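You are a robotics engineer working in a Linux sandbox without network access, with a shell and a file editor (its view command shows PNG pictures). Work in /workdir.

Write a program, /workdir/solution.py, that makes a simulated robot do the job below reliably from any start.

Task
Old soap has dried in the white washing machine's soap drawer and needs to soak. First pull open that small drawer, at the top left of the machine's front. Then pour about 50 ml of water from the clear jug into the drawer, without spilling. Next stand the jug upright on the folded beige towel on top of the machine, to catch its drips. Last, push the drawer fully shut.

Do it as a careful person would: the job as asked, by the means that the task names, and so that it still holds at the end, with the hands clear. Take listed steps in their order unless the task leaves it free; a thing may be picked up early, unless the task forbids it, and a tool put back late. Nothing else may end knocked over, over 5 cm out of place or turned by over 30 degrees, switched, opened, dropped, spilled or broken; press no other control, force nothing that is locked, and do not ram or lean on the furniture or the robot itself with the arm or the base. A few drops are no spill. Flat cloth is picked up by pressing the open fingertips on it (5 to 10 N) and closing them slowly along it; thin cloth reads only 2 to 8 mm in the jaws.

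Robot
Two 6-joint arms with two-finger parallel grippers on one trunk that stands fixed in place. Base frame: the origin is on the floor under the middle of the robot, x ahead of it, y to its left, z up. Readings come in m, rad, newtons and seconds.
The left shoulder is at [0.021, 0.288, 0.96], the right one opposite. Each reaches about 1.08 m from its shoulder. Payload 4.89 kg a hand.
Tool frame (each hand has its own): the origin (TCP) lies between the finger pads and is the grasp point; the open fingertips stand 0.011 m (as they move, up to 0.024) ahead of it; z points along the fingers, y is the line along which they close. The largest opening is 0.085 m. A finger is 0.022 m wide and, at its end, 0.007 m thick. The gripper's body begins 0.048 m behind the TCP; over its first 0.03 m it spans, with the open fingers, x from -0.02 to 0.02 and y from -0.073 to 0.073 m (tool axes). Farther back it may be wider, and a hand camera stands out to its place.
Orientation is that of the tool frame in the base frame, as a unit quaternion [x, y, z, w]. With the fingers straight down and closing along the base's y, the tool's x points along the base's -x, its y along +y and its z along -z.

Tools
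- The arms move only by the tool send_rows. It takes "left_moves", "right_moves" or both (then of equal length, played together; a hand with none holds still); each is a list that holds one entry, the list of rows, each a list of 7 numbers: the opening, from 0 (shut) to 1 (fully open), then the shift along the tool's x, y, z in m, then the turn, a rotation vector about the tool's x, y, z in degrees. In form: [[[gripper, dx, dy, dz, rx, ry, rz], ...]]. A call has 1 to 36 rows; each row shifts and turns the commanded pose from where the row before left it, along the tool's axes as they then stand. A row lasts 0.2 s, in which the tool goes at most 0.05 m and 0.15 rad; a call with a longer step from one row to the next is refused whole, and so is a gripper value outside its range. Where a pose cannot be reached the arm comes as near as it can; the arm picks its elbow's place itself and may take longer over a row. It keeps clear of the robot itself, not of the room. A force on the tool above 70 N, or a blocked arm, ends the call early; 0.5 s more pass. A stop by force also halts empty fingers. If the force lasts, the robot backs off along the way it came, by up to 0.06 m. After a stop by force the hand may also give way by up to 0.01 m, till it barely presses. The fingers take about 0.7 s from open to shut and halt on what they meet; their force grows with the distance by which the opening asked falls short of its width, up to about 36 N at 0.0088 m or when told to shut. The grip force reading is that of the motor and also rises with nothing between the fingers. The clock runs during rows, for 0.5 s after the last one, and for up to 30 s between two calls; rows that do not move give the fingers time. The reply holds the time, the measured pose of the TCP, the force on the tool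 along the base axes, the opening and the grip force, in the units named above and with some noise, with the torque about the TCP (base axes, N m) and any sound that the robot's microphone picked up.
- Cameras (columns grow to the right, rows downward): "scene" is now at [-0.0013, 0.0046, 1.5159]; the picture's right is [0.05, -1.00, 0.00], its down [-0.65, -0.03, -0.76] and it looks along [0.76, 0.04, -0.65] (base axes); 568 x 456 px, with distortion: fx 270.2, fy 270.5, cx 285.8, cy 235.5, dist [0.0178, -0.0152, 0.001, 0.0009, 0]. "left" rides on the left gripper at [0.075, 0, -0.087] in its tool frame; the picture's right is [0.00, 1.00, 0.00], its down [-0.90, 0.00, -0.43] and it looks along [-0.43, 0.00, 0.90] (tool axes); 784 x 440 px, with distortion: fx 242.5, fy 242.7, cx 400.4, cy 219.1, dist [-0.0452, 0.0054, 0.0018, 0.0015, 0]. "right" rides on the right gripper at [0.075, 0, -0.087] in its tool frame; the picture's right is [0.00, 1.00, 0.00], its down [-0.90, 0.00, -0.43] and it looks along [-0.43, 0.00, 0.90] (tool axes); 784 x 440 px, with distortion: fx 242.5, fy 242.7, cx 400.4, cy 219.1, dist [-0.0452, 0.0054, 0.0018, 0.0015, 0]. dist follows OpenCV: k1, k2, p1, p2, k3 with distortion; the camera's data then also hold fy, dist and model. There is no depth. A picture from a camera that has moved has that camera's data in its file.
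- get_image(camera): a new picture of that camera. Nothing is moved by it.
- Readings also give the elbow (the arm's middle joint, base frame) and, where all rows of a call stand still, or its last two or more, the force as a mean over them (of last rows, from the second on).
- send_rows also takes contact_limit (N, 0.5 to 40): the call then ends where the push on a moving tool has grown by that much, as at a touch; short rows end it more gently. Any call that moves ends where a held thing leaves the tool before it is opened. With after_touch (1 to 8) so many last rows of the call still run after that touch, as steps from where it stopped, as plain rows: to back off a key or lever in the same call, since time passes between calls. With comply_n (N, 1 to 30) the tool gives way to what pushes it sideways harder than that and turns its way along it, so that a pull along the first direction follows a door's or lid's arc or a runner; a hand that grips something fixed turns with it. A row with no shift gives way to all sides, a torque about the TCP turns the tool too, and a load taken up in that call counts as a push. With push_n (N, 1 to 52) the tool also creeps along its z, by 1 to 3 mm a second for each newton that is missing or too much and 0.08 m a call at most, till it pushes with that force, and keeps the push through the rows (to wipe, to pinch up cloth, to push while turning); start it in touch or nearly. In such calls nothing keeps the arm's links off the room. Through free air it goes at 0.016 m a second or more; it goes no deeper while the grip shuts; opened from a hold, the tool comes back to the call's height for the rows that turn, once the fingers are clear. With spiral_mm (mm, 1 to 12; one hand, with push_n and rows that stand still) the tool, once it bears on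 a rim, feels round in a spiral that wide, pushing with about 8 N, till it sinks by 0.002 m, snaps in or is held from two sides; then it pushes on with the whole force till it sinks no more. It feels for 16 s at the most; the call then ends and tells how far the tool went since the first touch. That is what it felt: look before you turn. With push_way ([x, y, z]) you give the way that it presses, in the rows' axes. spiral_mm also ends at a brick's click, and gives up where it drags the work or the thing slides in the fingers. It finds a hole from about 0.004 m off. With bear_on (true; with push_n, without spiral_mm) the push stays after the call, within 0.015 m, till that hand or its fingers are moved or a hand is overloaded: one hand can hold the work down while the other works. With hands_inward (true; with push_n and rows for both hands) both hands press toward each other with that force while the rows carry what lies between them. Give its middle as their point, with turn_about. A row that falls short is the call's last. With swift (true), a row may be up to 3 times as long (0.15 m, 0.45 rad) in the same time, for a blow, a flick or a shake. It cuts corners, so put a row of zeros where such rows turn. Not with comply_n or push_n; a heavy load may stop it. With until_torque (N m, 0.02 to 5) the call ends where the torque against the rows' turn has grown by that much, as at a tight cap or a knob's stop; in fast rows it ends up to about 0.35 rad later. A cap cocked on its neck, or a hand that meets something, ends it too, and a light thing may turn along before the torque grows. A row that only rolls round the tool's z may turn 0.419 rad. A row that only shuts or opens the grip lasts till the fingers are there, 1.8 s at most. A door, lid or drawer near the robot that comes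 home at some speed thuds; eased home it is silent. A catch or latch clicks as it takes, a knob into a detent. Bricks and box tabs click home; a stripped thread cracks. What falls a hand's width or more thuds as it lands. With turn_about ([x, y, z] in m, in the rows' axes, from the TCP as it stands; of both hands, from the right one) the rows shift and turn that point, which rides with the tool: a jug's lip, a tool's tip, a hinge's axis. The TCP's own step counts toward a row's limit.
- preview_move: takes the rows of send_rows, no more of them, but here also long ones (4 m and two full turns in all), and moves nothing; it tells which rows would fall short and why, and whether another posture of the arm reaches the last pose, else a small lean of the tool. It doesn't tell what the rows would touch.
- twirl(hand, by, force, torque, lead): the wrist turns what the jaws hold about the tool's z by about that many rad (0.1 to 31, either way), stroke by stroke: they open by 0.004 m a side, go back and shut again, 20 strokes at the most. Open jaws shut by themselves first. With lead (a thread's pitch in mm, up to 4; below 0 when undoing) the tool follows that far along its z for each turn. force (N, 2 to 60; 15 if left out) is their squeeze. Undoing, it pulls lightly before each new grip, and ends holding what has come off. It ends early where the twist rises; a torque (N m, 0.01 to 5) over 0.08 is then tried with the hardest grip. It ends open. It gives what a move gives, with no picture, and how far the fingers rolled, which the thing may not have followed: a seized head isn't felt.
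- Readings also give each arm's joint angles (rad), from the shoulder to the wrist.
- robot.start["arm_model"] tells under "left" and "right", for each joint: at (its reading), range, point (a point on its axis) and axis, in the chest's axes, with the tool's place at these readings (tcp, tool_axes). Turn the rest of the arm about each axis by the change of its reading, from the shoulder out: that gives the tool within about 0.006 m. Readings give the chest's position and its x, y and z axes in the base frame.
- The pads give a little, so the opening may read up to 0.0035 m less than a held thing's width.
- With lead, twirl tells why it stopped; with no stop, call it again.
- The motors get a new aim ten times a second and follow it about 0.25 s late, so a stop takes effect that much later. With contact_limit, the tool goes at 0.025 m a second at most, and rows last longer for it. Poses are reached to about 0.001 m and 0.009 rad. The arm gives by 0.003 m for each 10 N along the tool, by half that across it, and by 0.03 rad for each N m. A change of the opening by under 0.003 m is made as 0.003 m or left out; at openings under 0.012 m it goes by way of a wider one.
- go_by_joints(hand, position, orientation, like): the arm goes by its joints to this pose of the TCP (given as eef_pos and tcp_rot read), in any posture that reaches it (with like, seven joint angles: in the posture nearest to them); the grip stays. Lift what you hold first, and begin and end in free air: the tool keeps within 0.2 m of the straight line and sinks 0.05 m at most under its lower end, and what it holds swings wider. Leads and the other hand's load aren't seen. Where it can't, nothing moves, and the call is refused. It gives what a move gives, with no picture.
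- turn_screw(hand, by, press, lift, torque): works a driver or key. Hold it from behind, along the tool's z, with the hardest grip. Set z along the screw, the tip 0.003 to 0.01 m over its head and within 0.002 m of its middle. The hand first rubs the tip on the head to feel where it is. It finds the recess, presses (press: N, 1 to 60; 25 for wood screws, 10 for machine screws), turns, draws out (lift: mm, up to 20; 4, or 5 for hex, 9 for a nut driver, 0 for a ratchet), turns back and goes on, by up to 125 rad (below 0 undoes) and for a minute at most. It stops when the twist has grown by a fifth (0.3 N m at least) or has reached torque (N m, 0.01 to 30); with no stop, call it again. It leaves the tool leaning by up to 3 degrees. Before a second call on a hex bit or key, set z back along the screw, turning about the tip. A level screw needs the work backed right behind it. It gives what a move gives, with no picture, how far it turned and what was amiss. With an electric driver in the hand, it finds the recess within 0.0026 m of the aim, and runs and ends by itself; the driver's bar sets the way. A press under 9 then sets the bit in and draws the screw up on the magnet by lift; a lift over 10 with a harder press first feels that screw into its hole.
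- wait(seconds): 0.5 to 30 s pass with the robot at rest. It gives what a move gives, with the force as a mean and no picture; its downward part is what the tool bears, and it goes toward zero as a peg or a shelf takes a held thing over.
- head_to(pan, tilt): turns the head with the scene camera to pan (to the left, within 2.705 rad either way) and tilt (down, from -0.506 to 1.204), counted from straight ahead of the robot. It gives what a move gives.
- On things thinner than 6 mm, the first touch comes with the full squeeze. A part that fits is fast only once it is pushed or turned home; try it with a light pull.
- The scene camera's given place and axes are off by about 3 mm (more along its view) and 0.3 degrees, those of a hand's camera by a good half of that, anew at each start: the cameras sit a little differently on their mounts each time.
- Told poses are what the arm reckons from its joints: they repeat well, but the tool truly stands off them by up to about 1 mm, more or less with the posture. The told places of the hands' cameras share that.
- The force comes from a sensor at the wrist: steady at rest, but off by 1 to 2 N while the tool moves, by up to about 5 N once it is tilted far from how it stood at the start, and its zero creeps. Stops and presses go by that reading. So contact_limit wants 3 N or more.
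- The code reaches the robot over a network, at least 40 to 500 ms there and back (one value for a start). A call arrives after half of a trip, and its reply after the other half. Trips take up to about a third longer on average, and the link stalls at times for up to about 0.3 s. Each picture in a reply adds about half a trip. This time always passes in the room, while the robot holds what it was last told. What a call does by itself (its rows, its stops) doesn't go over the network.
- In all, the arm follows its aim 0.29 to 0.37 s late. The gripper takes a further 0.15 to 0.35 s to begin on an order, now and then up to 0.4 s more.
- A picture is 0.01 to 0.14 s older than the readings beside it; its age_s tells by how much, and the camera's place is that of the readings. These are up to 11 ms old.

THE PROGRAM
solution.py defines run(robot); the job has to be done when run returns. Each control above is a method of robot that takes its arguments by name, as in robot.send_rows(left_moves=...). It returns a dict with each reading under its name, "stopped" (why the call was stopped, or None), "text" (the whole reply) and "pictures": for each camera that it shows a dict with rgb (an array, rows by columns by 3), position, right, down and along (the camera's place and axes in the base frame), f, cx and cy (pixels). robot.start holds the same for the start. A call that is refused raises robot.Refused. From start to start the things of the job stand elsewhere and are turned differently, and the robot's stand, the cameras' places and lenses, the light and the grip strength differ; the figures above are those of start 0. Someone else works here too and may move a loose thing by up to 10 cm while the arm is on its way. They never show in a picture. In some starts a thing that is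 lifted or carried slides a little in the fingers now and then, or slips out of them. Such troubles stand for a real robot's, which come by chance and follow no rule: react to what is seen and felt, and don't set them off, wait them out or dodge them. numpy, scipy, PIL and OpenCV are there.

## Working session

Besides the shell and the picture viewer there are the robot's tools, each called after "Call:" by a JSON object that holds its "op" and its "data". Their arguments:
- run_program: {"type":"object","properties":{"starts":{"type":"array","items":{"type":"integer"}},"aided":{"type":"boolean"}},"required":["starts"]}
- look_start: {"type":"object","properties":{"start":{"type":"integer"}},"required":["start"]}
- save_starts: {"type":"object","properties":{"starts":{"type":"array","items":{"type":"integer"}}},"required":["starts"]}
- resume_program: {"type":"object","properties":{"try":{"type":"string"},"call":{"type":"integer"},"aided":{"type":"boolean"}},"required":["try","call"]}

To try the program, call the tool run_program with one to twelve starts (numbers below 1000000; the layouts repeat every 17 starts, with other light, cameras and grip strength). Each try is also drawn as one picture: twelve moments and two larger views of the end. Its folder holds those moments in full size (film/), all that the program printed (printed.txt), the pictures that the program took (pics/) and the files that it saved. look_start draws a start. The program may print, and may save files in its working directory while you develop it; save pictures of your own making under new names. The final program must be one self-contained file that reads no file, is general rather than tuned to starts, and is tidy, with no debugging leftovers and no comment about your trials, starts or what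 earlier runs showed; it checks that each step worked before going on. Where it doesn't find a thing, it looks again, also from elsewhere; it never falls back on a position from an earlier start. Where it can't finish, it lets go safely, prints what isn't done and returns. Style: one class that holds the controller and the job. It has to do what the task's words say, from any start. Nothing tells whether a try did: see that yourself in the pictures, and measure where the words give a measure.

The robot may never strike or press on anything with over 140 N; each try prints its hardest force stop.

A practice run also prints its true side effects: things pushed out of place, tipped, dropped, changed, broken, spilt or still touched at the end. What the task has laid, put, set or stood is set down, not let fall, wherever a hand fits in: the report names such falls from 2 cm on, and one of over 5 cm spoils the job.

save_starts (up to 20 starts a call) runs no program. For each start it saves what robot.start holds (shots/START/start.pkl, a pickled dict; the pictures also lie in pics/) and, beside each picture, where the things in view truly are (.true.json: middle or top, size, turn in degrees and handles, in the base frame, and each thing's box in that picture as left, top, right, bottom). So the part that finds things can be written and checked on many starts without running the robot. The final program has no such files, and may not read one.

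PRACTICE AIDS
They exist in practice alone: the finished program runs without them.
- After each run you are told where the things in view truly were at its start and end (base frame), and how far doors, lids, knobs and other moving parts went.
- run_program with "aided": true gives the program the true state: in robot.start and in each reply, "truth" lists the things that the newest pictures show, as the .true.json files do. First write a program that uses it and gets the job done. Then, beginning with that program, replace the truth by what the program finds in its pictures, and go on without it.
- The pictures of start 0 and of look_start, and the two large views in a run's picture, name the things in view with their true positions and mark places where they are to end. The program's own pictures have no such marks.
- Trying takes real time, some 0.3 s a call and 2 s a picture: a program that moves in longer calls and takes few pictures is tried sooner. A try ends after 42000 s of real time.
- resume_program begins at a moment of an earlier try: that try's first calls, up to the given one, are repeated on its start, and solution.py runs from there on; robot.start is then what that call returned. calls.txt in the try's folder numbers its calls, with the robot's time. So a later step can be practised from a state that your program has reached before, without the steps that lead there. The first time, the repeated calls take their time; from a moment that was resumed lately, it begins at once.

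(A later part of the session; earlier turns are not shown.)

```bash
cd /workdir/dev; ls; cat mk.sh; cat p0_head.py p1_arm.py
```

```text
b1.py
b2.py
base.py
c1.py
c2.py
cam.py
d1.py
d2.py
d3.py
d4.py
d5.py
d6.py
data.py
e1.py
e2.py
e3.py
e4.py
e5.py
e6.py
e7.py
fake.py
g1.py
g2.py
g3.py
g4.py
g5.py
g6.py
h1.py
j1.py
j2.py
j3.py
j4.py
j5.py
j6.py
k0.py
kin.py
lay.py
m1.py
m2.py
mk.sh
mont.py
off.py
p0_head.py
p1_arm.py
p2_plan.py
p3_see.py
p4_tmp.py
p5_job.py
pour0.py
show.py
showp.py
sub.py
t.py
t1.py
t2.py
t3.py
t4.py
t_path.py
t_plan.py
t_plan2.py
t_side.py
tail.py
vis.py
w_data.py
w_exp.py
w_exp2.py
w_log.py
z1.py
z2.py
z3.py
z4.py
#!/bin/sh
cd /workdir; cat dev/p0_head.py dev/p1_arm.py dev/p2_plan.py dev/p3_see.py dev/p5_job.py dev/$1.py > solution.py; python3 -m pyflakes solution.py 2>/dev/null; python3 -c "import ast;ast.parse(open('solution.py').read())"; wc solution.py
"""Open the soap drawer, pour 50 ml into it, stand the jug on the towel and shut the drawer.

Poses are 4x4 matrices, often stacked. The machine's frame lies on the floor under the grip of the
shut drawer, x into the machine and y to the left. The jug's lies in its foot, x toward the handle.
"""
from itertools import product

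import cv2
import numpy as np
from scipy.spatial.transform import Rotation, Slerp

X, Y, Z = np.eye(3)
SIDE = {"left": 1, "right": -1}
JOINT_LOW = np.array([-2.967, -1.658, 0.25, -1.152, 0.2, -3.054])
JOINT_HIGH = np.array([2.967, 1.955, 2.862, 4.765, 2.94, 3.054])
HAND_CAMERA = np.array([0.075, 0.0, -0.087])

TOP = 0.85
TOWEL_TOP, TOWEL_PRESSED = 0.905, 0.894
DRAWER_OUT = 0.18
LIFT = 0.018
DOSE = 50.0
EXCESS = 2.9
SHUT_DEPTH = 0.002
TRAY_SIDE, TRAY_RIM = 0.082, 0.814
LIP = [-0.057, 0.06]
NARROW_GAP, WIDE_GAP = 0.007, 0.028
JUG_HEIGHT, FOOT_RADIUS, RIM_RADIUS = 0.16, 0.0488, 0.0535
FLARE = (RIM_RADIUS - FOOT_RADIUS) / JUG_HEIGHT
WALL, FLOOR = 0.003, 0.004
PINCH_RADIUS = 0.0515


def shift(*offset):
    offset = np.stack(np.broadcast_arrays(*offset), -1) if len(offset) == 3 else np.asarray(offset[0])
    pose = np.tile(np.eye(4), offset.shape[:-1] + (1, 1))
    pose[..., :3, 3] = offset
    return pose


def turn(axis, angle):
    pose = np.tile(np.eye(4), np.shape(angle) + (1, 1))
    first, second = (axis + 1) % 3, (axis + 2) % 3
    pose[..., first, first] = pose[..., second, second] = np.cos(angle)
    pose[..., second, first] = np.sin(angle)
    pose[..., first, second] = -np.sin(angle)
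    return pose


def apply(pose, points):
    return np.asarray(points) @ np.swapaxes(pose[..., :3, :3], -1, -2) + pose[..., None, :3, 3]


def heading(pose):
    return np.arctan2(pose[..., 1, 0], pose[..., 0, 0])


def wrapped(angle):
    return (angle + np.pi) % (2 * np.pi) - np.pi


def smooth(part):
    part = np.clip(part, 0, 1)
    return part * part * (3 - 2 * part)


def pointing(pitch, bearing=0.0):
    """Tool turned to point pitch degrees below the level, with its camera underneath."""
    return turn(2, np.radians(bearing)) @ turn(1, np.radians(90 + np.asarray(pitch)))


def polar(radius, angle, height):
    return np.stack(np.broadcast_arrays(radius * np.cos(angle), radius * np.sin(angle), height), -1)


def ring(radius, height, count):
    return polar(radius, np.linspace(0, 2 * np.pi, count + 1), height)


def radius_at(height):
    return FOOT_RADIUS + FLARE * height


def outline(corners, step):
    legs = [np.linspace(a, b, max(1, round(norm(np.subtract(a, b)) / step)), endpoint=False)
            for a, b in zip(corners, corners[1:])]
    return np.vstack(legs + [corners[-1]])


def planar(places):
    return shift(places[..., 0], places[..., 1], 0) @ turn(2, places[..., 2])


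def grid(*ranges):
    return np.array(list(product(*ranges)), float)


inv = np.linalg.inv
norm = np.linalg.norm


class SoapDrawerJob:
    def __init__(self, robot):
        self.robot = robot
        self.state = robot.start
        self.aim = {hand: self.measured(hand) for hand in SIDE}
        self.grip = {hand: 1.0 for hand in SIDE}
        self.random = np.random.default_rng(0)
        self.machine = self.jug = self.towel = self.bottle = None
        self.opening = 0.0
        self.felt = False
        self.holder = self.hold = None
        self.empty_weight = 0.0

    # ---- Arm model and clearances ----

    @staticmethod
    def links(hand, joints):
        """Poses along the arm, from the shoulder to the tool."""
        side, q = SIDE[hand], np.moveaxis(joints, -1, 0)
        mount = np.array([[-1, 0, 0, 0], [0, 0, -side, 0], [0, -side, 0, 0], [0, 0, 0, 1]])
        chain = [shift(0.06, 0.42 * side, 0.96) @ turn(2, -side * q[0]) @ shift(0, -0.138 * side, 0)]
        for link in (turn(1, q[1]) @ shift(0, 0, 0.425), shift(0, 0.131 * side, 0),
                     turn(1, q[2]) @ shift(0, 0, 0.392), shift(0, -0.127 * side, 0),
                     turn(1, -q[3]) @ shift(0.1, 0, 0),
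                     turn(0, side * q[4]) @ turn(1, q[5]) @ mount @ shift(0, 0, 0.242)):
            chain.append(chain[-1] @ link)
        return chain

    @staticmethod
    def joints(hand, pose):
        """Joint angles in the arm's working posture; out of reach the elbow comes out straight."""
        side = SIDE[hand]
        wrist = pose[..., :3, 3] - 0.242 * pose[..., :3, 2] - [0.06, 0.42 * side, 0.96]
        reach = np.sqrt(np.maximum(wrist[..., 0] ** 2 + wrist[..., 1] ** 2 - 0.134 ** 2, 0))
        swing = np.arctan2(wrist[..., 1], wrist[..., 0]) + np.arctan2(0.134 * side, reach)
        mount = np.array([[-1, 0, 0], [0, 0, -side], [0, -side, 0]])
        rest = side * (turn(2, -swing) @ pose)[..., :3, :3] @ mount
        pitch = np.arctan2(rest[..., 0, 1], rest[..., 2, 1])
        out, up = reach - 0.1 * np.cos(pitch), wrist[..., 2] + 0.1 * np.sin(pitch)
        elbow = np.arccos(np.clip((out ** 2 + up ** 2 - 0.425 ** 2 - 0.392 ** 2) / (2 * 0.425 * 0.392), -1, 1))
        shoulder = np.arctan2(out, up) - np.arctan2(0.392 * np.sin(elbow), 0.425 + 0.392 * np.cos(elbow))
        return np.stack([-side * swing, shoulder, elbow, wrapped(shoulder + elbow - pitch - 1.8) + 1.8,
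                         np.arccos(np.clip(side * rest[..., 1, 1], -1, 1)),
                         np.arctan2(rest[..., 1, 0], -rest[..., 1, 2])], -1)

    def balls(self, hand, pose, grip):
        """Centres and radii of balls that cover the hand and the arm."""
        finger = 0.043 * grip + 0.004
        parts = np.array([[0, way * y, z, radius] for way in (1, -1) for y, z, radius in
                          ((finger, 0.008, 0.012), (finger + 0.004, -0.015, 0.015),
                           (finger + 0.012, -0.04, 0.018), (finger / 2 + 0.028, -0.07, 0.022))]
                         + [[0.075, 0, -0.097, 0.03], [0.04, 0, -0.11, 0.03]]
                         + [[0, 0, -back, 0.045] for back in (0.1, 0.14, 0.18)])
        chain = [link[..., :3, 3] for link in self.links(hand, self.joints(hand, pose))]
        arm = [chain[i] + (chain[i + 1] - chain[i]) * part for i in (0, 2) for part in np.linspace(0, 1, 7)]
        arm = np.stack(arm + chain[4:6], -2)
        return (np.concatenate([apply(pose, parts[:, :3]), arm], -2),
                np.concatenate([parts[:, 3], np.full(arm.shape[-2], 0.065)]))

    @staticmethod
    def jug_points():
        wall = [ring(np.interp(z, [0, JUG_HEIGHT], [FOOT_RADIUS, RIM_RADIUS]), z, 12)[1:]
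                for z in np.linspace(0, JUG_HEIGHT, 9)]
        return np.vstack(wall + [grid([0.098], [-0.015, 0.015], np.linspace(0.035, 0.147, 6))])

    def obstacles(self, skip):
        """Boxes (pose, low corner, high corner, rounding) of what the arms must keep clear of."""
        drawer = self.machine @ shift(-self.opening, 0, 0)
        boxes = [("machine", self.machine, (0.02, -0.49, 0), (0.6, 0.11, TOP), 0),
                 ("door", self.machine, (-0.06, -0.45, 0), (0.1, 0.06, 0.68), 0),
                 ("dial", self.machine, (-0.008, -0.21, 0.75), (0.1, -0.16, 0.8), 0),
                 ("dryer", self.machine, (-0.02, -1.2, 0), (0.6, -0.5, 0.86), 0),
                 ("basket", self.machine, (0.12, -1.2, 0), (0.6, -0.59, 1.13), 0.06),
                 ("wall", self.machine, (0.6, -2, 0), (1, 2, 2), 0),
                 ("rack", self.machine, (0, 0.42, 0), (0.6, 1.2, 1.2), 0),
                 ("fridge", self.machine, (-0.7, 0.53, 0), (0, 1.2, 1.17), 0),
                 ("drawer", drawer, (0.03, -0.09, 0.73), (0.22, TRAY_SIDE, TRAY_RIM), 0),
                 ("drawer", drawer, (0.021, -0.105, 0.73), (0.041, 0.105, 0.823), 0),
                 ("drawer", drawer, (0, -0.06, 0.741), (0.03, 0.06, 0.765), 0),
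                 ("bottle", self.bottle, (-0.016, -0.053, -1), (0.016, 0.053, 0.23), 0.03),
                 ("bottle", self.bottle, (0, 0, -1), (0, 0, 0.285), 0.035),
                 ("towel", self.towel, (-0.1, -0.07, -1), (0.1, 0.07, TOWEL_TOP - TOP), 0.02),
                 ("jug", self.jug, (0, 0, -1), (0, 0, JUG_HEIGHT), RIM_RADIUS),
                 ("jug", self.jug, (0, 0, -1), (0.085, 0, 0.147), 0.013)]
        return [box[1:] for box in boxes if box[0] not in skip and box[1] is not None]

    def distance(self, points, skip=()):
        """Distance of each point from the nearest obstacle, below zero inside one."""
        nearest = np.inf
        for pose, low, high, rounding in self.obstacles(skip):
            local = apply(inv(pose), points)
            over = np.maximum(low - local, local - high)
            aside = np.hypot(*np.moveaxis(np.maximum(over[..., :2], 0), -1, 0))
            aside += np.minimum(np.maximum(over[..., 0], over[..., 1]), 0) - rounding
            above = over[..., 2]
            nearest = np.minimum(nearest, np.hypot(np.maximum(aside, 0), np.maximum(above, 0))
                                 + np.minimum(np.maximum(aside, above), 0))
        return nearest

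    def leeway(self, hand, pose, hold=None, skip=(), grip=None):
        """Room to spare at each tool pose, in m; a tenth of a joint's spare angle counts as well."""
        grip = (self.grip[hand] if hold is None else 0.45) if grip is None else grip
        skip = skip if hold is None else (*skip, "jug")
        other = "left" if hand == "right" else "right"
        joints = self.joints(hand, pose)
        centres, radii = self.balls(hand, pose, grip)
        others = self.balls(other, self.aim[other], self.grip[other])[0]
        spare = [0.1 * np.minimum(joints - JOINT_LOW, JOINT_HIGH - joints).min(-1),
                 centres[..., -1, 0] - 0.22,
                 norm(centres[..., None, :] - others[8:], axis=-1).min((-1, -2)) - 0.16,
                 (self.distance(centres, skip) - radii).min(-1)]
        if hold is not None:
            spare.append(self.distance(apply(pose @ inv(hold), self.jug_points()), skip).min(-1))
        return np.min(spare, 0)

    # ---- Moving ----

    def measured(self, hand):
        pose = shift(self.state[hand + "_eef_pos"])
        pose[:3, :3] = Rotation.from_quat(self.state[hand + "_tcp_rot"]).as_matrix()
        return pose

    @staticmethod
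    def paced(poses, stride=0.04, spin=0.13, eased=False):
        """Poses, one for each row, along the straight legs between the given ones."""
        poses = np.array(poses)
        turns = Rotation.from_matrix(poses[:, :3, :3])
        effort = np.maximum(norm(np.diff(poses[:, :3, 3], axis=0), axis=1) / stride,
                            (turns[:-1].inv() * turns[1:]).magnitude() / spin)
        marks = np.concatenate([[0], np.cumsum(effort + 1e-6)])
        part = np.linspace(0, 1, int(np.ceil(marks[-1] * (1.5 if eased else 1))) + 1)[1:]
        at = np.minimum(smooth(part) if eased else part, 1) * marks[-1]
        rows = shift(*[np.interp(at, marks, poses[:, axis, 3]) for axis in range(3)])
        rows[:, :3, :3] = Slerp(marks, turns)(at).as_matrix()
        return rows

    def play(self, hand, poses, **options):
        """Sends one row for each pose. Tells whether a touch, or the jug slipping, ended the move."""
        for first in range(0, len(poses), 36):
            part = np.array([self.aim[hand], *poses[first:first + 36]])
            steps = inv(part[:-1]) @ part[1:]
            rows = np.column_stack([np.full(len(steps), self.grip[hand]), steps[:, :3, 3],
                                    Rotation.from_matrix(steps[:, :3, :3]).as_rotvec(degrees=True)])
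            self.state = self.robot.send_rows(**{hand + "_moves": [rows.tolist()]}, **options)
            stopped, miss = self.state["stopped"], inv(part[-1]) @ self.measured(hand)
            twist = Rotation.from_matrix(miss[:3, :3]).as_rotvec()
            short = stopped or norm(miss[:3, 3]) > 0.015 or norm(twist) > 0.08
            trust = 1.0 if short else 0.4
            self.aim[hand] = part[-1] @ shift(trust * miss[:3, 3])
            self.aim[hand][:3, :3] = part[-1, :3, :3] @ Rotation.from_rotvec(trust * twist).as_matrix()
            if short and self.holder or stopped and "contact_limit" in options:
                return True
            if short:
                raise RuntimeError(f"the {hand} arm stopped short ({stopped or 'out of reach'})")
        return False

    def slide(self, hand, *goals, stride=0.04, spin=0.13, eased=False, **options):
        return self.play(hand, self.paced([self.aim[hand], *goals], stride, spin, eased), **options)

    def set_grip(self, hand, opening):
        self.grip[hand] = opening
        self.play(hand, [self.aim[hand]] * 5)

    def route(self, hand, goal):
        """A clear way for the empty hand, straight in the joints or by up to two places between."""
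        ends = np.array([self.aim[hand], goal])
        wanted = np.minimum(self.leeway(hand, ends) - 0.004, 0.025)
        start, end = self.joints(hand, ends)
        for attempt in range(600):
            spread, margin = 0.03 + 0.004 * (attempt % 50), np.interp(attempt, [100, 500], [0.025, 0.01])
            stops = [start, end]
            if attempt:
                stops[1:1] = [self.joints(hand, shift(self.random.normal([-spread / 4, 0, spread], spread / 2))
                                          @ self.links(hand, start + (end - start) * part)[-1])
                              for part in np.sort(self.random.random(1 + attempt % 2))]
            legs = [np.linspace(a, b, 2 + int(np.abs(b - a).max() / 0.04)) for a, b in zip(stops, stops[1:])]
            poses = self.links(hand, np.vstack(legs))[-1]
            from_ends = norm(poses[:, None, :3, 3] - ends[:, :3, 3], axis=-1)
            if np.all(self.leeway(hand, poses) >= np.minimum(margin, (wanted + 0.1 * from_ends).min(1))):
                return [*poses[1:-1], goal]
        raise RuntimeError(f"the {hand} arm has no clear way")

    def travel(self, hand, goal):
        self.slide(hand, *self.route(hand, goal))

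    @staticmethod
    def rest_pose(hand):
        return shift(0.36, 0.55 * SIDE[hand], 1.28) @ pointing(90)

    def carry_route(self, hand, hold, start, goal):
        """Tool poses that take the upright jug from start to goal clear of everything, or None."""
        wanted = min(0.013, self.leeway(hand, np.array([start, goal]) @ hold, hold).min() - 0.003)
        short_turn = wrapped(heading(goal) - heading(start))
        front = apply(self.machine, [[0.06, -0.08, 0]])[0]
        for spin, height, detour, span in product((short_turn, short_turn - np.copysign(2 * np.pi, short_turn)),
                                                  (0, TOWEL_TOP + LIFT, TOWEL_TOP + 0.07), (0, 1),
                                                  ((0, 1), (0.5, 1), (0, 0.5))):
            part = np.linspace(0, 1, 41)
            ends = np.array([start[:3, 3], goal[:3, 3]])
            middle = front if detour else ends.mean(0)
            across = shift(*[np.interp(part, [0, 0.5, 1], [ends[0, i], middle[i], ends[1, i]]) for i in (0, 1)],
                           max(height, *ends[:, 2]))
            across = across @ turn(2, heading(start) + spin * np.interp(part, span, [0, 1]))
            poses = np.array([start, *across, goal]) @ hold
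            if self.leeway(hand, self.paced(poses, 0.015, 0.07), hold).min() >= wanted:
                return poses
        return None
```

```bash
cd /workdir/dev; cat p2_plan.py
```

```text
    # ---- Planning the jug's way ----

    @staticmethod
    def pinch(angle, side, lean):
        """Tool pose in the jug's frame that pinches the wall under the rim, angle degrees off the handle."""
        return (turn(2, np.radians(angle)) @ shift(PINCH_RADIUS, 0, np.interp(lean, [24, 34], [0.137, 0.144])) @ turn(1, FLARE)
                @ turn(2, -side * np.pi / 2) @ pointing(90 - lean))

    def pouring(self, hold, swing, tilt, gap=WIDE_GAP):
        """Poses of the jug tilted by these degrees over the wide compartment, this gap above the drawer's side."""
        slant = np.radians(np.maximum(tilt, 40)) + FLARE
        low = TRAY_RIM + (gap + (TRAY_SIDE - LIP[1]) * np.cos(slant)) / np.sin(slant)
        lip = shift(LIP[0], LIP[1] - (LIP[1] + 0.06) * 2 * smooth((44 - tilt) / 88),
                    low + (1.03 - low) * smooth((54 - tilt) / 46))
        return (self.machine @ lip @ turn(2, np.radians(90 + swing)) @ turn(1, -np.radians(tilt))
                @ shift(RIM_RADIUS, 0, -JUG_HEIGHT) @ turn(2, -np.arctan2(hold[1, 3], hold[0, 3])))

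    def best_swing(self, hold):
        """The pouring direction, in degrees off square to the drawer, and the leeway it leaves."""
        swings = np.array([0, -10, 10, -20, 20])
        tilts = np.array([0, 15, 30, 40, 50, 60, 68, 76])
        poses = np.array([self.pouring(hold, swing, tilts, NARROW_GAP) for swing in swings]) @ hold
        room = np.minimum(self.leeway("right", poses, hold, ("drawer",)).min(1),
                          3 * self.leeway("right", poses, hold).min(1))
        best = np.argmax(np.minimum(room, 0.018) - 1e-4 * np.abs(swings))
        return swings[best], room[best]

    def landings(self, hand, hold, start, spots):
        """Upright poses of the jug just over these spots that the hand reaches, the handiest first."""
        turns = np.radians(np.arange(-180, 180, 15))
        poses = (shift(spots)[:, None] @ turn(2, heading(start) + turns)).reshape(-1, 4, 4)
        tools = shift(0, 0, LIFT) @ poses @ hold
        room = np.minimum(self.leeway(hand, tools, hold),
                          self.leeway(hand, poses @ hold @ shift(0, 0, -0.07), skip=("jug",), grip=0.45))
        merit = np.minimum(room, 0.02) - 0.002 * np.tile(np.abs(turns), len(spots))
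        merit -= 0.1 * norm(poses[:, :3, 3] - spots[0], axis=1)
        return [shift(0, 0, LIFT) @ poses[i] for i in np.argsort(-merit) if room[i] > 0.008]

    def landing_route(self, hand, hold, start, spots):
        for goal in self.landings(hand, hold, start, spots)[:6]:
            poses = self.carry_route(hand, hold, start, goal)
            if poses is not None:
                return poses
        return None

    def towel_spots(self):
        return self.towel[:3, 3] + [[0, 0, TOWEL_TOP - TOP], [-0.012, -0.008, TOWEL_TOP - TOP]]

    def near_spots(self):
        """Free places at the front of the machine's top."""
        spots = apply(self.machine, grid([0.1, 0.14], [-0.06, -0.02, -0.1, 0.02, -0.15, -0.2], [TOP]))
        room = self.distance(spots + 0.03 * Z, ("machine", "drawer", "dial", "jug"))
        return spots[room > min(0.08, room.max() - 0.01)]

    def pinches(self, hand, widest):
        """Pinches on the standing jug that this hand reaches, the handiest first."""
        angles = [way * angle for way in (1, -1) for angle in range(40, widest + 1, 10)]
        choices = grid(angles, [1, -1], [4, 14, 24] if widest < 180 else [4, 14, 24, 34])
        holds = self.pinch(*choices.T)
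        stages = np.array([self.jug @ holds, self.jug @ holds @ shift(0, 0, -0.07), shift(0, 0, 0.03) @ self.jug @ holds])
        room = self.leeway(hand, stages, skip=("jug",), grip=0.45).min(0)
        facing = heading(self.jug) + np.radians(choices[:, 0]) - heading(self.machine)
        merit = (np.minimum(room, 0.035) - 4e-4 * np.abs(choices[:, 2] - 10) - 1e-4 * np.abs(np.abs(choices[:, 0]) - 65)
                 - 0.004 * np.abs(wrapped(facing - np.pi / 2)) + 0.004 * choices[:, 1])
        return [holds[i] for i in np.argsort(-merit) if room[i] > 0.008]

    def plan_pinch(self, to_pour):
        """A pinch with which the right hand can do the rest of the job, or None."""
        lifted = shift(0, 0, LIFT) @ self.jug
        for hold in self.pinches("right", 120 if to_pour else 180):
            start = lifted
            if to_pour:
                swing, room = self.best_swing(hold)
                start = self.pouring(hold, swing, 0)
                if room < 0.012 or self.carry_route("right", hold, lifted, start) is None:
                    continue
            if self.landing_route("right", hold, start, self.towel_spots()) is not None:
                return hold
        return None

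    def plan_fetch(self):
        """A hand and a pinch that bring the jug to the front of the machine."""
        for hand in SIDE:
            for hold in self.pinches(hand, 180)[:12]:
                if self.landing_route(hand, hold, shift(0, 0, LIFT) @ self.jug, self.near_spots()) is not None:
                    return hand, hold
        raise RuntimeError("neither hand reaches the jug")


    @staticmethod
    def volume(level, tilt=0.0):
        """Millilitres in the jug tilted by these degrees when the water reaches this high on its low side."""
        heights = np.linspace(FLOOR, level, 401)
        heights = (heights[1:] + heights[:-1]) / 2
        radii = radius_at(heights) - WALL
        depths = (level - heights) / np.tan(np.radians(tilt) + 1e-9) - FLARE * (level - heights)
        wetted = np.arccos(np.clip(1 - depths / radii, -1, 1))
        return 1e6 * (level - FLOOR) * np.mean(radii ** 2 * (wetted - np.sin(2 * wetted) / 2))

    def brimming_tilt(self, millilitres):
        tilts = np.arange(85, 19, -1)
        return np.interp(millilitres, [self.volume(JUG_HEIGHT, tilt) for tilt in tilts], tilts)
```

```bash
cd /workdir/dev; cat p3_see.py
```

```text
    # ---- Reading pictures ----

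    def look(self, camera):
        return dict(self.robot.get_image(camera=camera)["pictures"][camera], camera=camera)

    @staticmethod
    def viewpoint(target, distance, slope, bearing):
        """Tool pose whose camera looks down at the target by slope degrees, clear of the fingers."""
        return (shift(target) @ pointing(slope, bearing) @ shift(0, 0, -distance)
                @ turn(1, np.radians(7)) @ shift(-HAND_CAMERA))

    def look_at(self, hand, target, bearing):
        """A hand camera's picture of the target from about this bearing."""
        choices = grid([0.26, 0.32, 0.39, 0.47], [60, 50, 40], bearing + np.array([0, -15, 15]))
        poses = np.array([self.viewpoint(target, *choice) for choice in choices])
        clear = np.flatnonzero(self.leeway(hand, poses, grip=1.0) > 0.025)
        if not len(clear):
            return None
        self.grip[hand] = 1.0
        self.travel(hand, poses[clear[0]])
        return self.look(hand)


    @staticmethod
    def project(picture, points):
        """Pixels of the points, as complex numbers: column + i row."""
        local = (points - np.asarray(picture["position"])) @ np.transpose([picture[k] for k in ("right", "down", "along")])
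        spot = (local[..., 0] + 1j * local[..., 1]) / np.maximum(local[..., 2], 1e-3)
        k1, k2, p1, p2, k3 = picture["dist"]
        square = np.minimum(spot.real ** 2 + spot.imag ** 2, 5)
        spot = (spot * (1 + square * (k1 + square * (k2 + square * k3)) + 2 * (p2 * spot.real + p1 * spot.imag))
                + square * (p2 + 1j * p1))
        return picture["f"] * spot.real + picture["cx"] - 0.5 + 1j * (picture["fy"] * spot.imag + picture["cy"] - 0.5)

    @staticmethod
    def sample(image, pixels):
        flat = np.pad(pixels.ravel(), (0, -pixels.size % 1024)).astype(np.complex64)
        values = cv2.remap(image, flat.view(np.float32).reshape(-1, 1024, 2), None, cv2.INTER_LINEAR)
        return values.reshape(-1, *image.shape[2:])[:pixels.size].reshape(pixels.shape + image.shape[2:])

    @staticmethod
    def fingers(picture):
        """Where a hand camera's own dark fingers hide the view."""
        dark = (cv2.GaussianBlur(picture["rgb"].max(2), (0, 0), 1.5) < 45).astype(np.uint8)
        dark[:int(picture["cy"]) + 12] = 0
        return (cv2.dilate(dark, np.ones((7, 7), np.uint8)) > 0) & (picture["camera"] in SIDE)

    def slopes(self, picture, blur, mix=(0.6, 0.3, 0.1)):
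        """The gradient of a mix of the colours, scaled so that faint and strong edges count alike."""
        light = np.log(picture["rgb"].astype(np.float32) + 12) @ np.float32(mix)
        light = cv2.GaussianBlur(light, (0, 0), blur) - 0.8 * cv2.GaussianBlur(light, (0, 0), 4 * blur)
        slopes = np.dstack([cv2.Sobel(light, cv2.CV_32F, 1, 0), cv2.Sobel(light, cv2.CV_32F, 0, 1)]) * blur / 8
        slopes /= np.sqrt(cv2.GaussianBlur((slopes ** 2).sum(2), (0, 0), 3 * blur) + 0.004 ** 2)[..., None]
        slopes[self.fingers(picture)] = 0
        return slopes

    def grain(self, picture, blur):
        """The run of fine edges whichever side is brighter: their gradient with its angle doubled."""
        slopes = self.slopes(picture, 1.0).view(np.complex64)
        return cv2.GaussianBlur((slopes ** 2 / (np.abs(slopes) + 1e-6)).view(np.float32), (0, 0), blur)

    def traced(self, picture, field, path):
        pixels = self.project(picture, path)
        steps = np.diff(pixels)
        values = self.sample(field, pixels[..., 1:] - steps / 2).view(np.complex64)[..., 0]
        return values, steps / (np.abs(steps) + 1e-9)

    def across(self, picture, slopes, path):
        """For each step of the path, how clearly the picture is brighter on its left."""
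        values, steps = self.traced(picture, slopes, path)
        return (values.conj() * steps).imag

    def along(self, picture, grain, path):
        """For each step of the path, how clearly an edge runs along it."""
        values, steps = self.traced(picture, grain, path)
        return -(values.conj() * steps ** 2).real

    def climb(self, score, guess, spread, rounds=10, count=150):
        """The parameters near the guess with the highest score, by the cross-entropy method."""
        mean, cover = np.array(guess, float), np.diag(np.square(spread))
        for _ in range(rounds):
            tries = self.random.multivariate_normal(mean, cover, count)
            tries[0] = mean
            best = tries[np.argsort(-score(tries))[:count // 10]]
            cover = 0.2 * cover + 0.8 * (best - mean).T @ (best - mean) / len(best)
            mean = best.mean(0)
        return mean, score(mean[None])[0]

    def silhouette(self, picture, points):
        pixels = self.project(picture, points)
        corners = np.clip(np.stack([pixels.real, pixels.imag], -1), -3000, 3000)
        mask = np.zeros(picture["rgb"].shape[:2], np.uint8)
        return cv2.fillConvexPoly(mask, cv2.convexHull((corners * 8).astype(np.int32)), 1, shift=3)

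    def tints(self, picture):
        """How much redder and bluer than the machine's top each pixel is, and whether an arm or the jug hides it."""
        hidden = self.fingers(picture)
        if picture["camera"] == "scene":
            ball = np.vstack([np.roll(ring(0.9, 0, 8), axis, 1) for axis in range(3)])
            for hand in SIDE:
                for centre, radius in zip(*self.balls(hand, self.aim[hand], self.grip[hand])):
                    if np.dot(centre - picture["position"], picture["along"]) > 0.1:
                        hidden |= self.silhouette(picture, centre + radius * ball) > 0
        jug = self.held_jug() if self.holder else self.jug
        if jug is not None:
            for part in (self.jug_points()[:-12], grid([0.05, 0.1], [-0.008, 0.008], [0.04, 0.145])):
                hidden |= self.silhouette(picture, apply(jug, part)) > 0
        rgb = cv2.GaussianBlur(picture["rgb"].astype(np.float32), (0, 0), 1)
        tints = np.log((rgb[..., ::2] + 8) / (rgb[..., 1:2] + 8))
        glare = rgb.max(2) > 249
        top = self.silhouette(picture, apply(self.machine, grid([0.03, 0.56], [-0.48, 0.1], [TOP - 0.1, TOP]))) > 0
        tints -= np.median(tints[top & ~hidden & ~glare], 0)
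        tints[glare & (tints[..., 1] > -0.05) | (rgb.max(2) < 35)] = 0
        return tints[..., 0], tints[..., 1], hidden

    def cover(self, picture, signs, shape, poses):
        """For each pose, the evidence that the shape's silhouette covers, in square metres."""
        pixel = np.dot(poses[:, :3, 3].mean(0) - picture["position"], picture["along"]) / picture["f"]
        return pixel ** 2 * np.array([np.vdot(signs, self.silhouette(picture, points)) for points in apply(poses, shape)])

    def spot(self, picture, signs, shape):
        """The place on the machine's top where the inside of the shape shows the most evidence, or None."""
        poses = self.machine @ shift(grid(np.arange(0.06, 0.54, 0.01), np.arange(-0.52, 0.1, 0.01), [TOP]))
        inside = np.vstack([shape.mean(0) + (shape - shape.mean(0)) * part for part in (0.3, 0.6, 0.9)])
        scores = self.sample(signs, self.project(picture, apply(poses, inside))).mean(1)
        return poses[scores.argmax()] if scores.max() > 0.15 else None

    # ---- Seeing the machine, the towel and the bottle ----

    def machine_score(self, picture, blur):
        front, left, right, back, low = 0.0265, 0.109, -0.487, 0.575, 0.03
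        paths = [outline([(front, left, TOP), (front, left, low), (front, right, low), (front, right, TOP),
                          (back, right, TOP), (back, left, TOP), (front, left, TOP), (front, right, TOP)], 0.04),
                 outline([(0.021, -0.314, 0.816), (0.021, -0.462, 0.816), (0.021, -0.462, 0.786),
                          (0.021, -0.314, 0.786), (0.021, -0.314, 0.816)], 0.02)]
        slopes = self.slopes(picture, blur)
        return lambda places: np.hstack([self.across(picture, slopes, apply(planar(places), path))
                                         for path in paths]).mean(1)

    def find_machine(self):
        places = grid(np.arange(0.4, 0.95, 0.02), np.arange(-0.3, 0.45, 0.02), np.radians(np.arange(-21, 22, 3)))
        for pan, tilt in ((-0.08, 0.75), (0.2, 0.85), (-0.35, 0.85)):
            self.state = self.robot.head_to(pan=pan, tilt=tilt)
            picture = self.look("scene")
            guess = places[np.argmax(self.machine_score(picture, 3)(places))]
            place, score = self.climb(self.machine_score(picture, 1.5), guess, [0.012, 0.012, 0.03])
            if score > 1.0:
                self.machine = planar(place)
                return
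        raise RuntimeError("the washing machine is not in sight")

    def refine_machine(self, picture):
        place = [*self.machine[:2, 3], heading(self.machine)]
        for blur, spread in ((3, 0.008), (1.2, 0.002)):
            place, score = self.climb(self.machine_score(picture, blur), place, [spread, spread, 2 * spread])
        if score < 0.8:
            raise RuntimeError("the machine's front does not look as expected from close by")
        self.machine = planar(place)

    def seen_opening(self, picture):
        """How far the drawer stands out, by the bright top of its front; too little to show that counts as shut."""
        paths = [outline([(0.023, -0.105, 0.822), (0.041, -0.105, 0.822), (0.041, 0.105, 0.822),
                          (0.023, 0.105, 0.822), (0.023, 0.105, 0.735)], 0.005),
                 outline([(0.075, 0.082, 0.814), (0.047, 0.082, 0.814)], 0.005)]
        openings, slopes = np.arange(0.03, 0.205, 0.001), self.slopes(picture, 2)
        scores = np.hstack([self.across(picture, slopes, apply(self.machine @ shift(-openings, 0, 0), path))
                            for path in paths]).mean(1)
        return openings[scores.argmax()] if scores.max() > 0.7 else 0.0

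    def locate(self, pictures, colour, shape, last, turns):
        """The pose of a thing of this colour and shape on the top, sought near its last one, or None."""
        evidence = [np.clip(colour(red, blue), hidden - 1.0, 1).astype(np.float32)
                    for red, blue, hidden in map(self.tints, pictures)]
        guess = self.spot(pictures[0], evidence[0], shape) if last is None else last
        if guess is None:
            return None

        def score(places):
            return (sum(self.cover(picture, signs, shape, guess @ planar(places))
                        for picture, signs in zip(pictures, evidence)) - 0.02 * norm(places * [1, 1, 0.02], axis=1))

        fits = []
        for angles in turns:
            places = grid(*[np.linspace(-0.08, 0.08, 5)] * 2, np.radians(angles))
            fits.append(self.climb(score, places[np.argmax(score(places))], [0.02, 0.02, 0.03 * len(angles)], 7, 60))
        place, area = max(fits, key=lambda fit: fit[1])
        return guess @ planar(place) if area > 0.004 else None

    def see_bottle(self, pictures):
        shape = np.vstack([grid([-0.04, 0.04], [-0.076, 0.076], [0, 0.19]), grid([0], [-0.025, 0.03], [0.28])])
        seen = self.locate(pictures, lambda red, blue: np.maximum(10 * np.minimum(blue, 2 * red) - 1, -0.4),
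                           shape, self.bottle, [[0]])
        self.bottle = self.bottle if seen is None else seen

    def see_towel(self, pictures):
        shape = np.vstack([grid([-x, x], [-0.082, 0.082], [z])
                           for x, z in ((0.1, 0), (0.112, 0.02), (0.085, 0.045), (0.03, 0.054))])
        seen = self.locate(pictures, lambda red, blue: np.minimum(0.5 * red - blue - 0.065, blue + 0.26) / 0.03,
                           shape, self.towel, [range(-36, 37, 18), range(54, 127, 18)])
        self.towel = self.towel if seen is None else seen
        return seen is not None

    # ---- Seeing the jug ----

    def standing(self, poses):
        """The poses made upright and put on what lies under them, the towel or the machine's top."""
        local = np.abs((inv(self.towel) @ poses)[..., :2, 3])
        height = np.where(np.all(local < [0.11, 0.08], -1), TOWEL_PRESSED, TOP)
        return shift(poses[..., 0, 3], poses[..., 1, 3], height) @ turn(2, heading(poses))

    def glimpse_jug(self, picture):
        """Roughly where the jug stands, by the tint of its water, or None."""
        red, blue, hidden = self.tints(picture)
        signs = np.where(hidden, 0, np.clip(np.minimum(-red - 0.02, blue + 0.08) / 0.04, -1, 1)).astype(np.float32)
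        return self.spot(picture, signs, np.vstack([ring(0.06, height, 8)[1:] for height in (0, 0.04, 0.08, 0.16)]))

    @staticmethod
    def jug_outline(picture, poses):
        """Paths of the rim's two edges, the wall's outer and inner outlines and the near side of the foot."""
        eye = apply(inv(poses), [picture["position"]])[..., 0, :]
        facing = np.arctan2(eye[..., 1], eye[..., 0])[..., None]
        spread = np.arccos(np.minimum(radius_at(eye[..., 2]) / norm(eye[..., :2], axis=-1), 1))[..., None]
        nearness = RIM_RADIUS / norm(eye - JUG_HEIGHT * Z, axis=-1)[..., None]
        around = np.linspace(-np.pi, np.pi, 51)
        paths = [polar(FOOT_RADIUS, facing + spread * np.linspace(-1, 1, 15), 0.002)]
        for inset, heights in ((0, np.linspace(0.01, JUG_HEIGHT, 19)), (WALL, np.linspace(0.08, JUG_HEIGHT, 10))):
            paths += [polar(radius_at(heights) - inset, facing + way * spread, heights) for way in (1, -1)]
            paths.append(polar(RIM_RADIUS - inset, facing + around - nearness * np.sin(around), JUG_HEIGHT))
        return [apply(poses, path) for path in paths]

    @staticmethod
    def handle_outline(picture, poses):
        bends = np.array([[0.057, 0, 0.039], [0.0895, 0, 0.05], [0.093, 0, 0.134], [0.057, 0, 0.143]])
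        paths = []
        for start, end, count in zip(bends, bends[1:], (6, 13, 6)):
            core = apply(poses, start + (end - start) * np.linspace(0.1, 0.9, count)[:, None])
            aside = np.cross(core - picture["position"], core[..., -1:, :] - core[..., :1, :])
            paths += [core + radius * aside / norm(aside, axis=-1, keepdims=True) for radius in (0.0051, -0.0051)]
        return paths

    @staticmethod
    def water_line(poses, level):
        """Path along which water that stands this high on the jug's axis meets the wall."""
        angles, up = np.linspace(0, 2 * np.pi, 61), poses[..., 2, :3, None]
        rise = (up[..., 0, :] * np.cos(angles) + up[..., 1, :] * np.sin(angles)) / up[..., 2, :]
        heights = (np.asarray(level)[..., None] - (FOOT_RADIUS - WALL) * rise) / (1 + FLARE * rise)
        return apply(poses, polar(radius_at(heights) - 0.8 * WALL, angles, heights))

    def match(self, picture, grain, paths):
        return np.concatenate([self.along(picture, grain, path) for path in paths], -1).mean(-1)

    def fit_jug(self, picture, guess, reach):
        """The upright jug within reach of the guess that fits the picture best, and how well."""
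        steps = np.arange(-reach, reach + 1e-3, 0.004)
        poses = self.standing(shift(grid(steps, steps, [0])) @ guess)
        scores = self.match(picture, self.grain(picture, 2.5), self.jug_outline(picture, poses))
        grains, fits = [self.grain(picture, blur) for blur in (1.5, 0.5)], []
        for pose in poses[np.argsort(-scores)[:4]]:
            offset = np.zeros(3)
            for grain, spread in zip(grains, (0.003, 0.0007)):
                offset, score = self.climb(
                    lambda offsets: self.match(picture, grain, self.jug_outline(picture, shift(offsets) @ pose)),
                    offset, [spread] * 3, 7, 100)
            fits.append((shift(offset) @ pose, score))
        return max(fits, key=lambda fit: fit[1])

    def fit_handle(self, pictures, poses):
        """The bearing of the handle, from pictures and the jug's place in each."""
        turns = np.radians(np.arange(0, 360, 2))
        return turns[np.argmax(sum(
            self.match(picture, self.grain(picture, 1), self.handle_outline(picture, shift(pose[:3, 3]) @ turn(2, turns)))
            for picture, pose in zip(pictures, poses)))]

    def fit_hold(self, picture, upright=True):
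        """The pose of the jug in the hand, how well it fits and, if it is upright, the level of its water."""
        pivot = turn(2, np.arctan2(self.hold[1, 3], self.hold[0, 3])) @ shift(PINCH_RADIUS, 0, self.hold[2, 3])
        pinched, levels = self.held_jug() @ pivot, np.arange(0.035, 0.115, 0.0005)
        grains = [self.grain(picture, blur) for blur in (2, 1.1, 0.5)]
        fine, broad = self.slopes(picture, 1.5), self.slopes(picture, 2.5) + self.slopes(picture, 2.5, (1.3, -0.8, -0.5))

        def posed(slides):
            return pinched @ turn(0, slides[..., 3]) @ turn(1, slides[..., 4]) @ shift(slides[..., :3]) @ inv(pivot)

        def score(slides, grain):
            poses = posed(slides)
            water = -self.across(picture, fine, self.water_line(poses, slides[:, 5])).mean(1) if upright else 0.6
            edge_on = np.maximum(JUG_HEIGHT + 0.009 - apply(inv(poses), [picture["position"]])[:, 0, 2], 0)
            return (0.72 * self.match(picture, grain, self.jug_outline(picture, poses)) + 0.2 * water
                    - 30 * edge_on - 0.25 * norm(slides[:, 3:5], axis=1))

        far = grid([0], [-0.003, 0, 0.003], np.arange(-0.03, 0.007, 0.003),
                   np.radians(np.arange(-12, 13, 2)), np.radians(np.arange(-8, 5, 2)), [0])
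        far = far[np.argsort(-self.match(picture, grains[0], self.jug_outline(picture, posed(far))))[:4]]
        spread, fits = np.array([0.001, 0.0015, 0.0015, 0.015, 0.01, 0.002]), []
        for slide in [np.zeros(6), *far, *self.random.normal(0, 1.5 * spread, (6 if upright else 2, 6))]:
            slide[5] = levels[np.argmin(self.across(picture, broad, self.water_line(posed(slide), levels)).mean(1))]
            for grain, part in zip(grains, (1, 0.4, 0.2)):
                slide, fit = self.climb(lambda slides: score(slides, grain), slide, part * spread, 6, 100)
            fits.append((slide, fit))
        slide, fit = self.climb(lambda slides: score(slides, grains[-1]), max(fits, key=lambda fit: fit[1])[0], 0.2 * spread, 15)
        return posed(slide), fit, slide[5]
```

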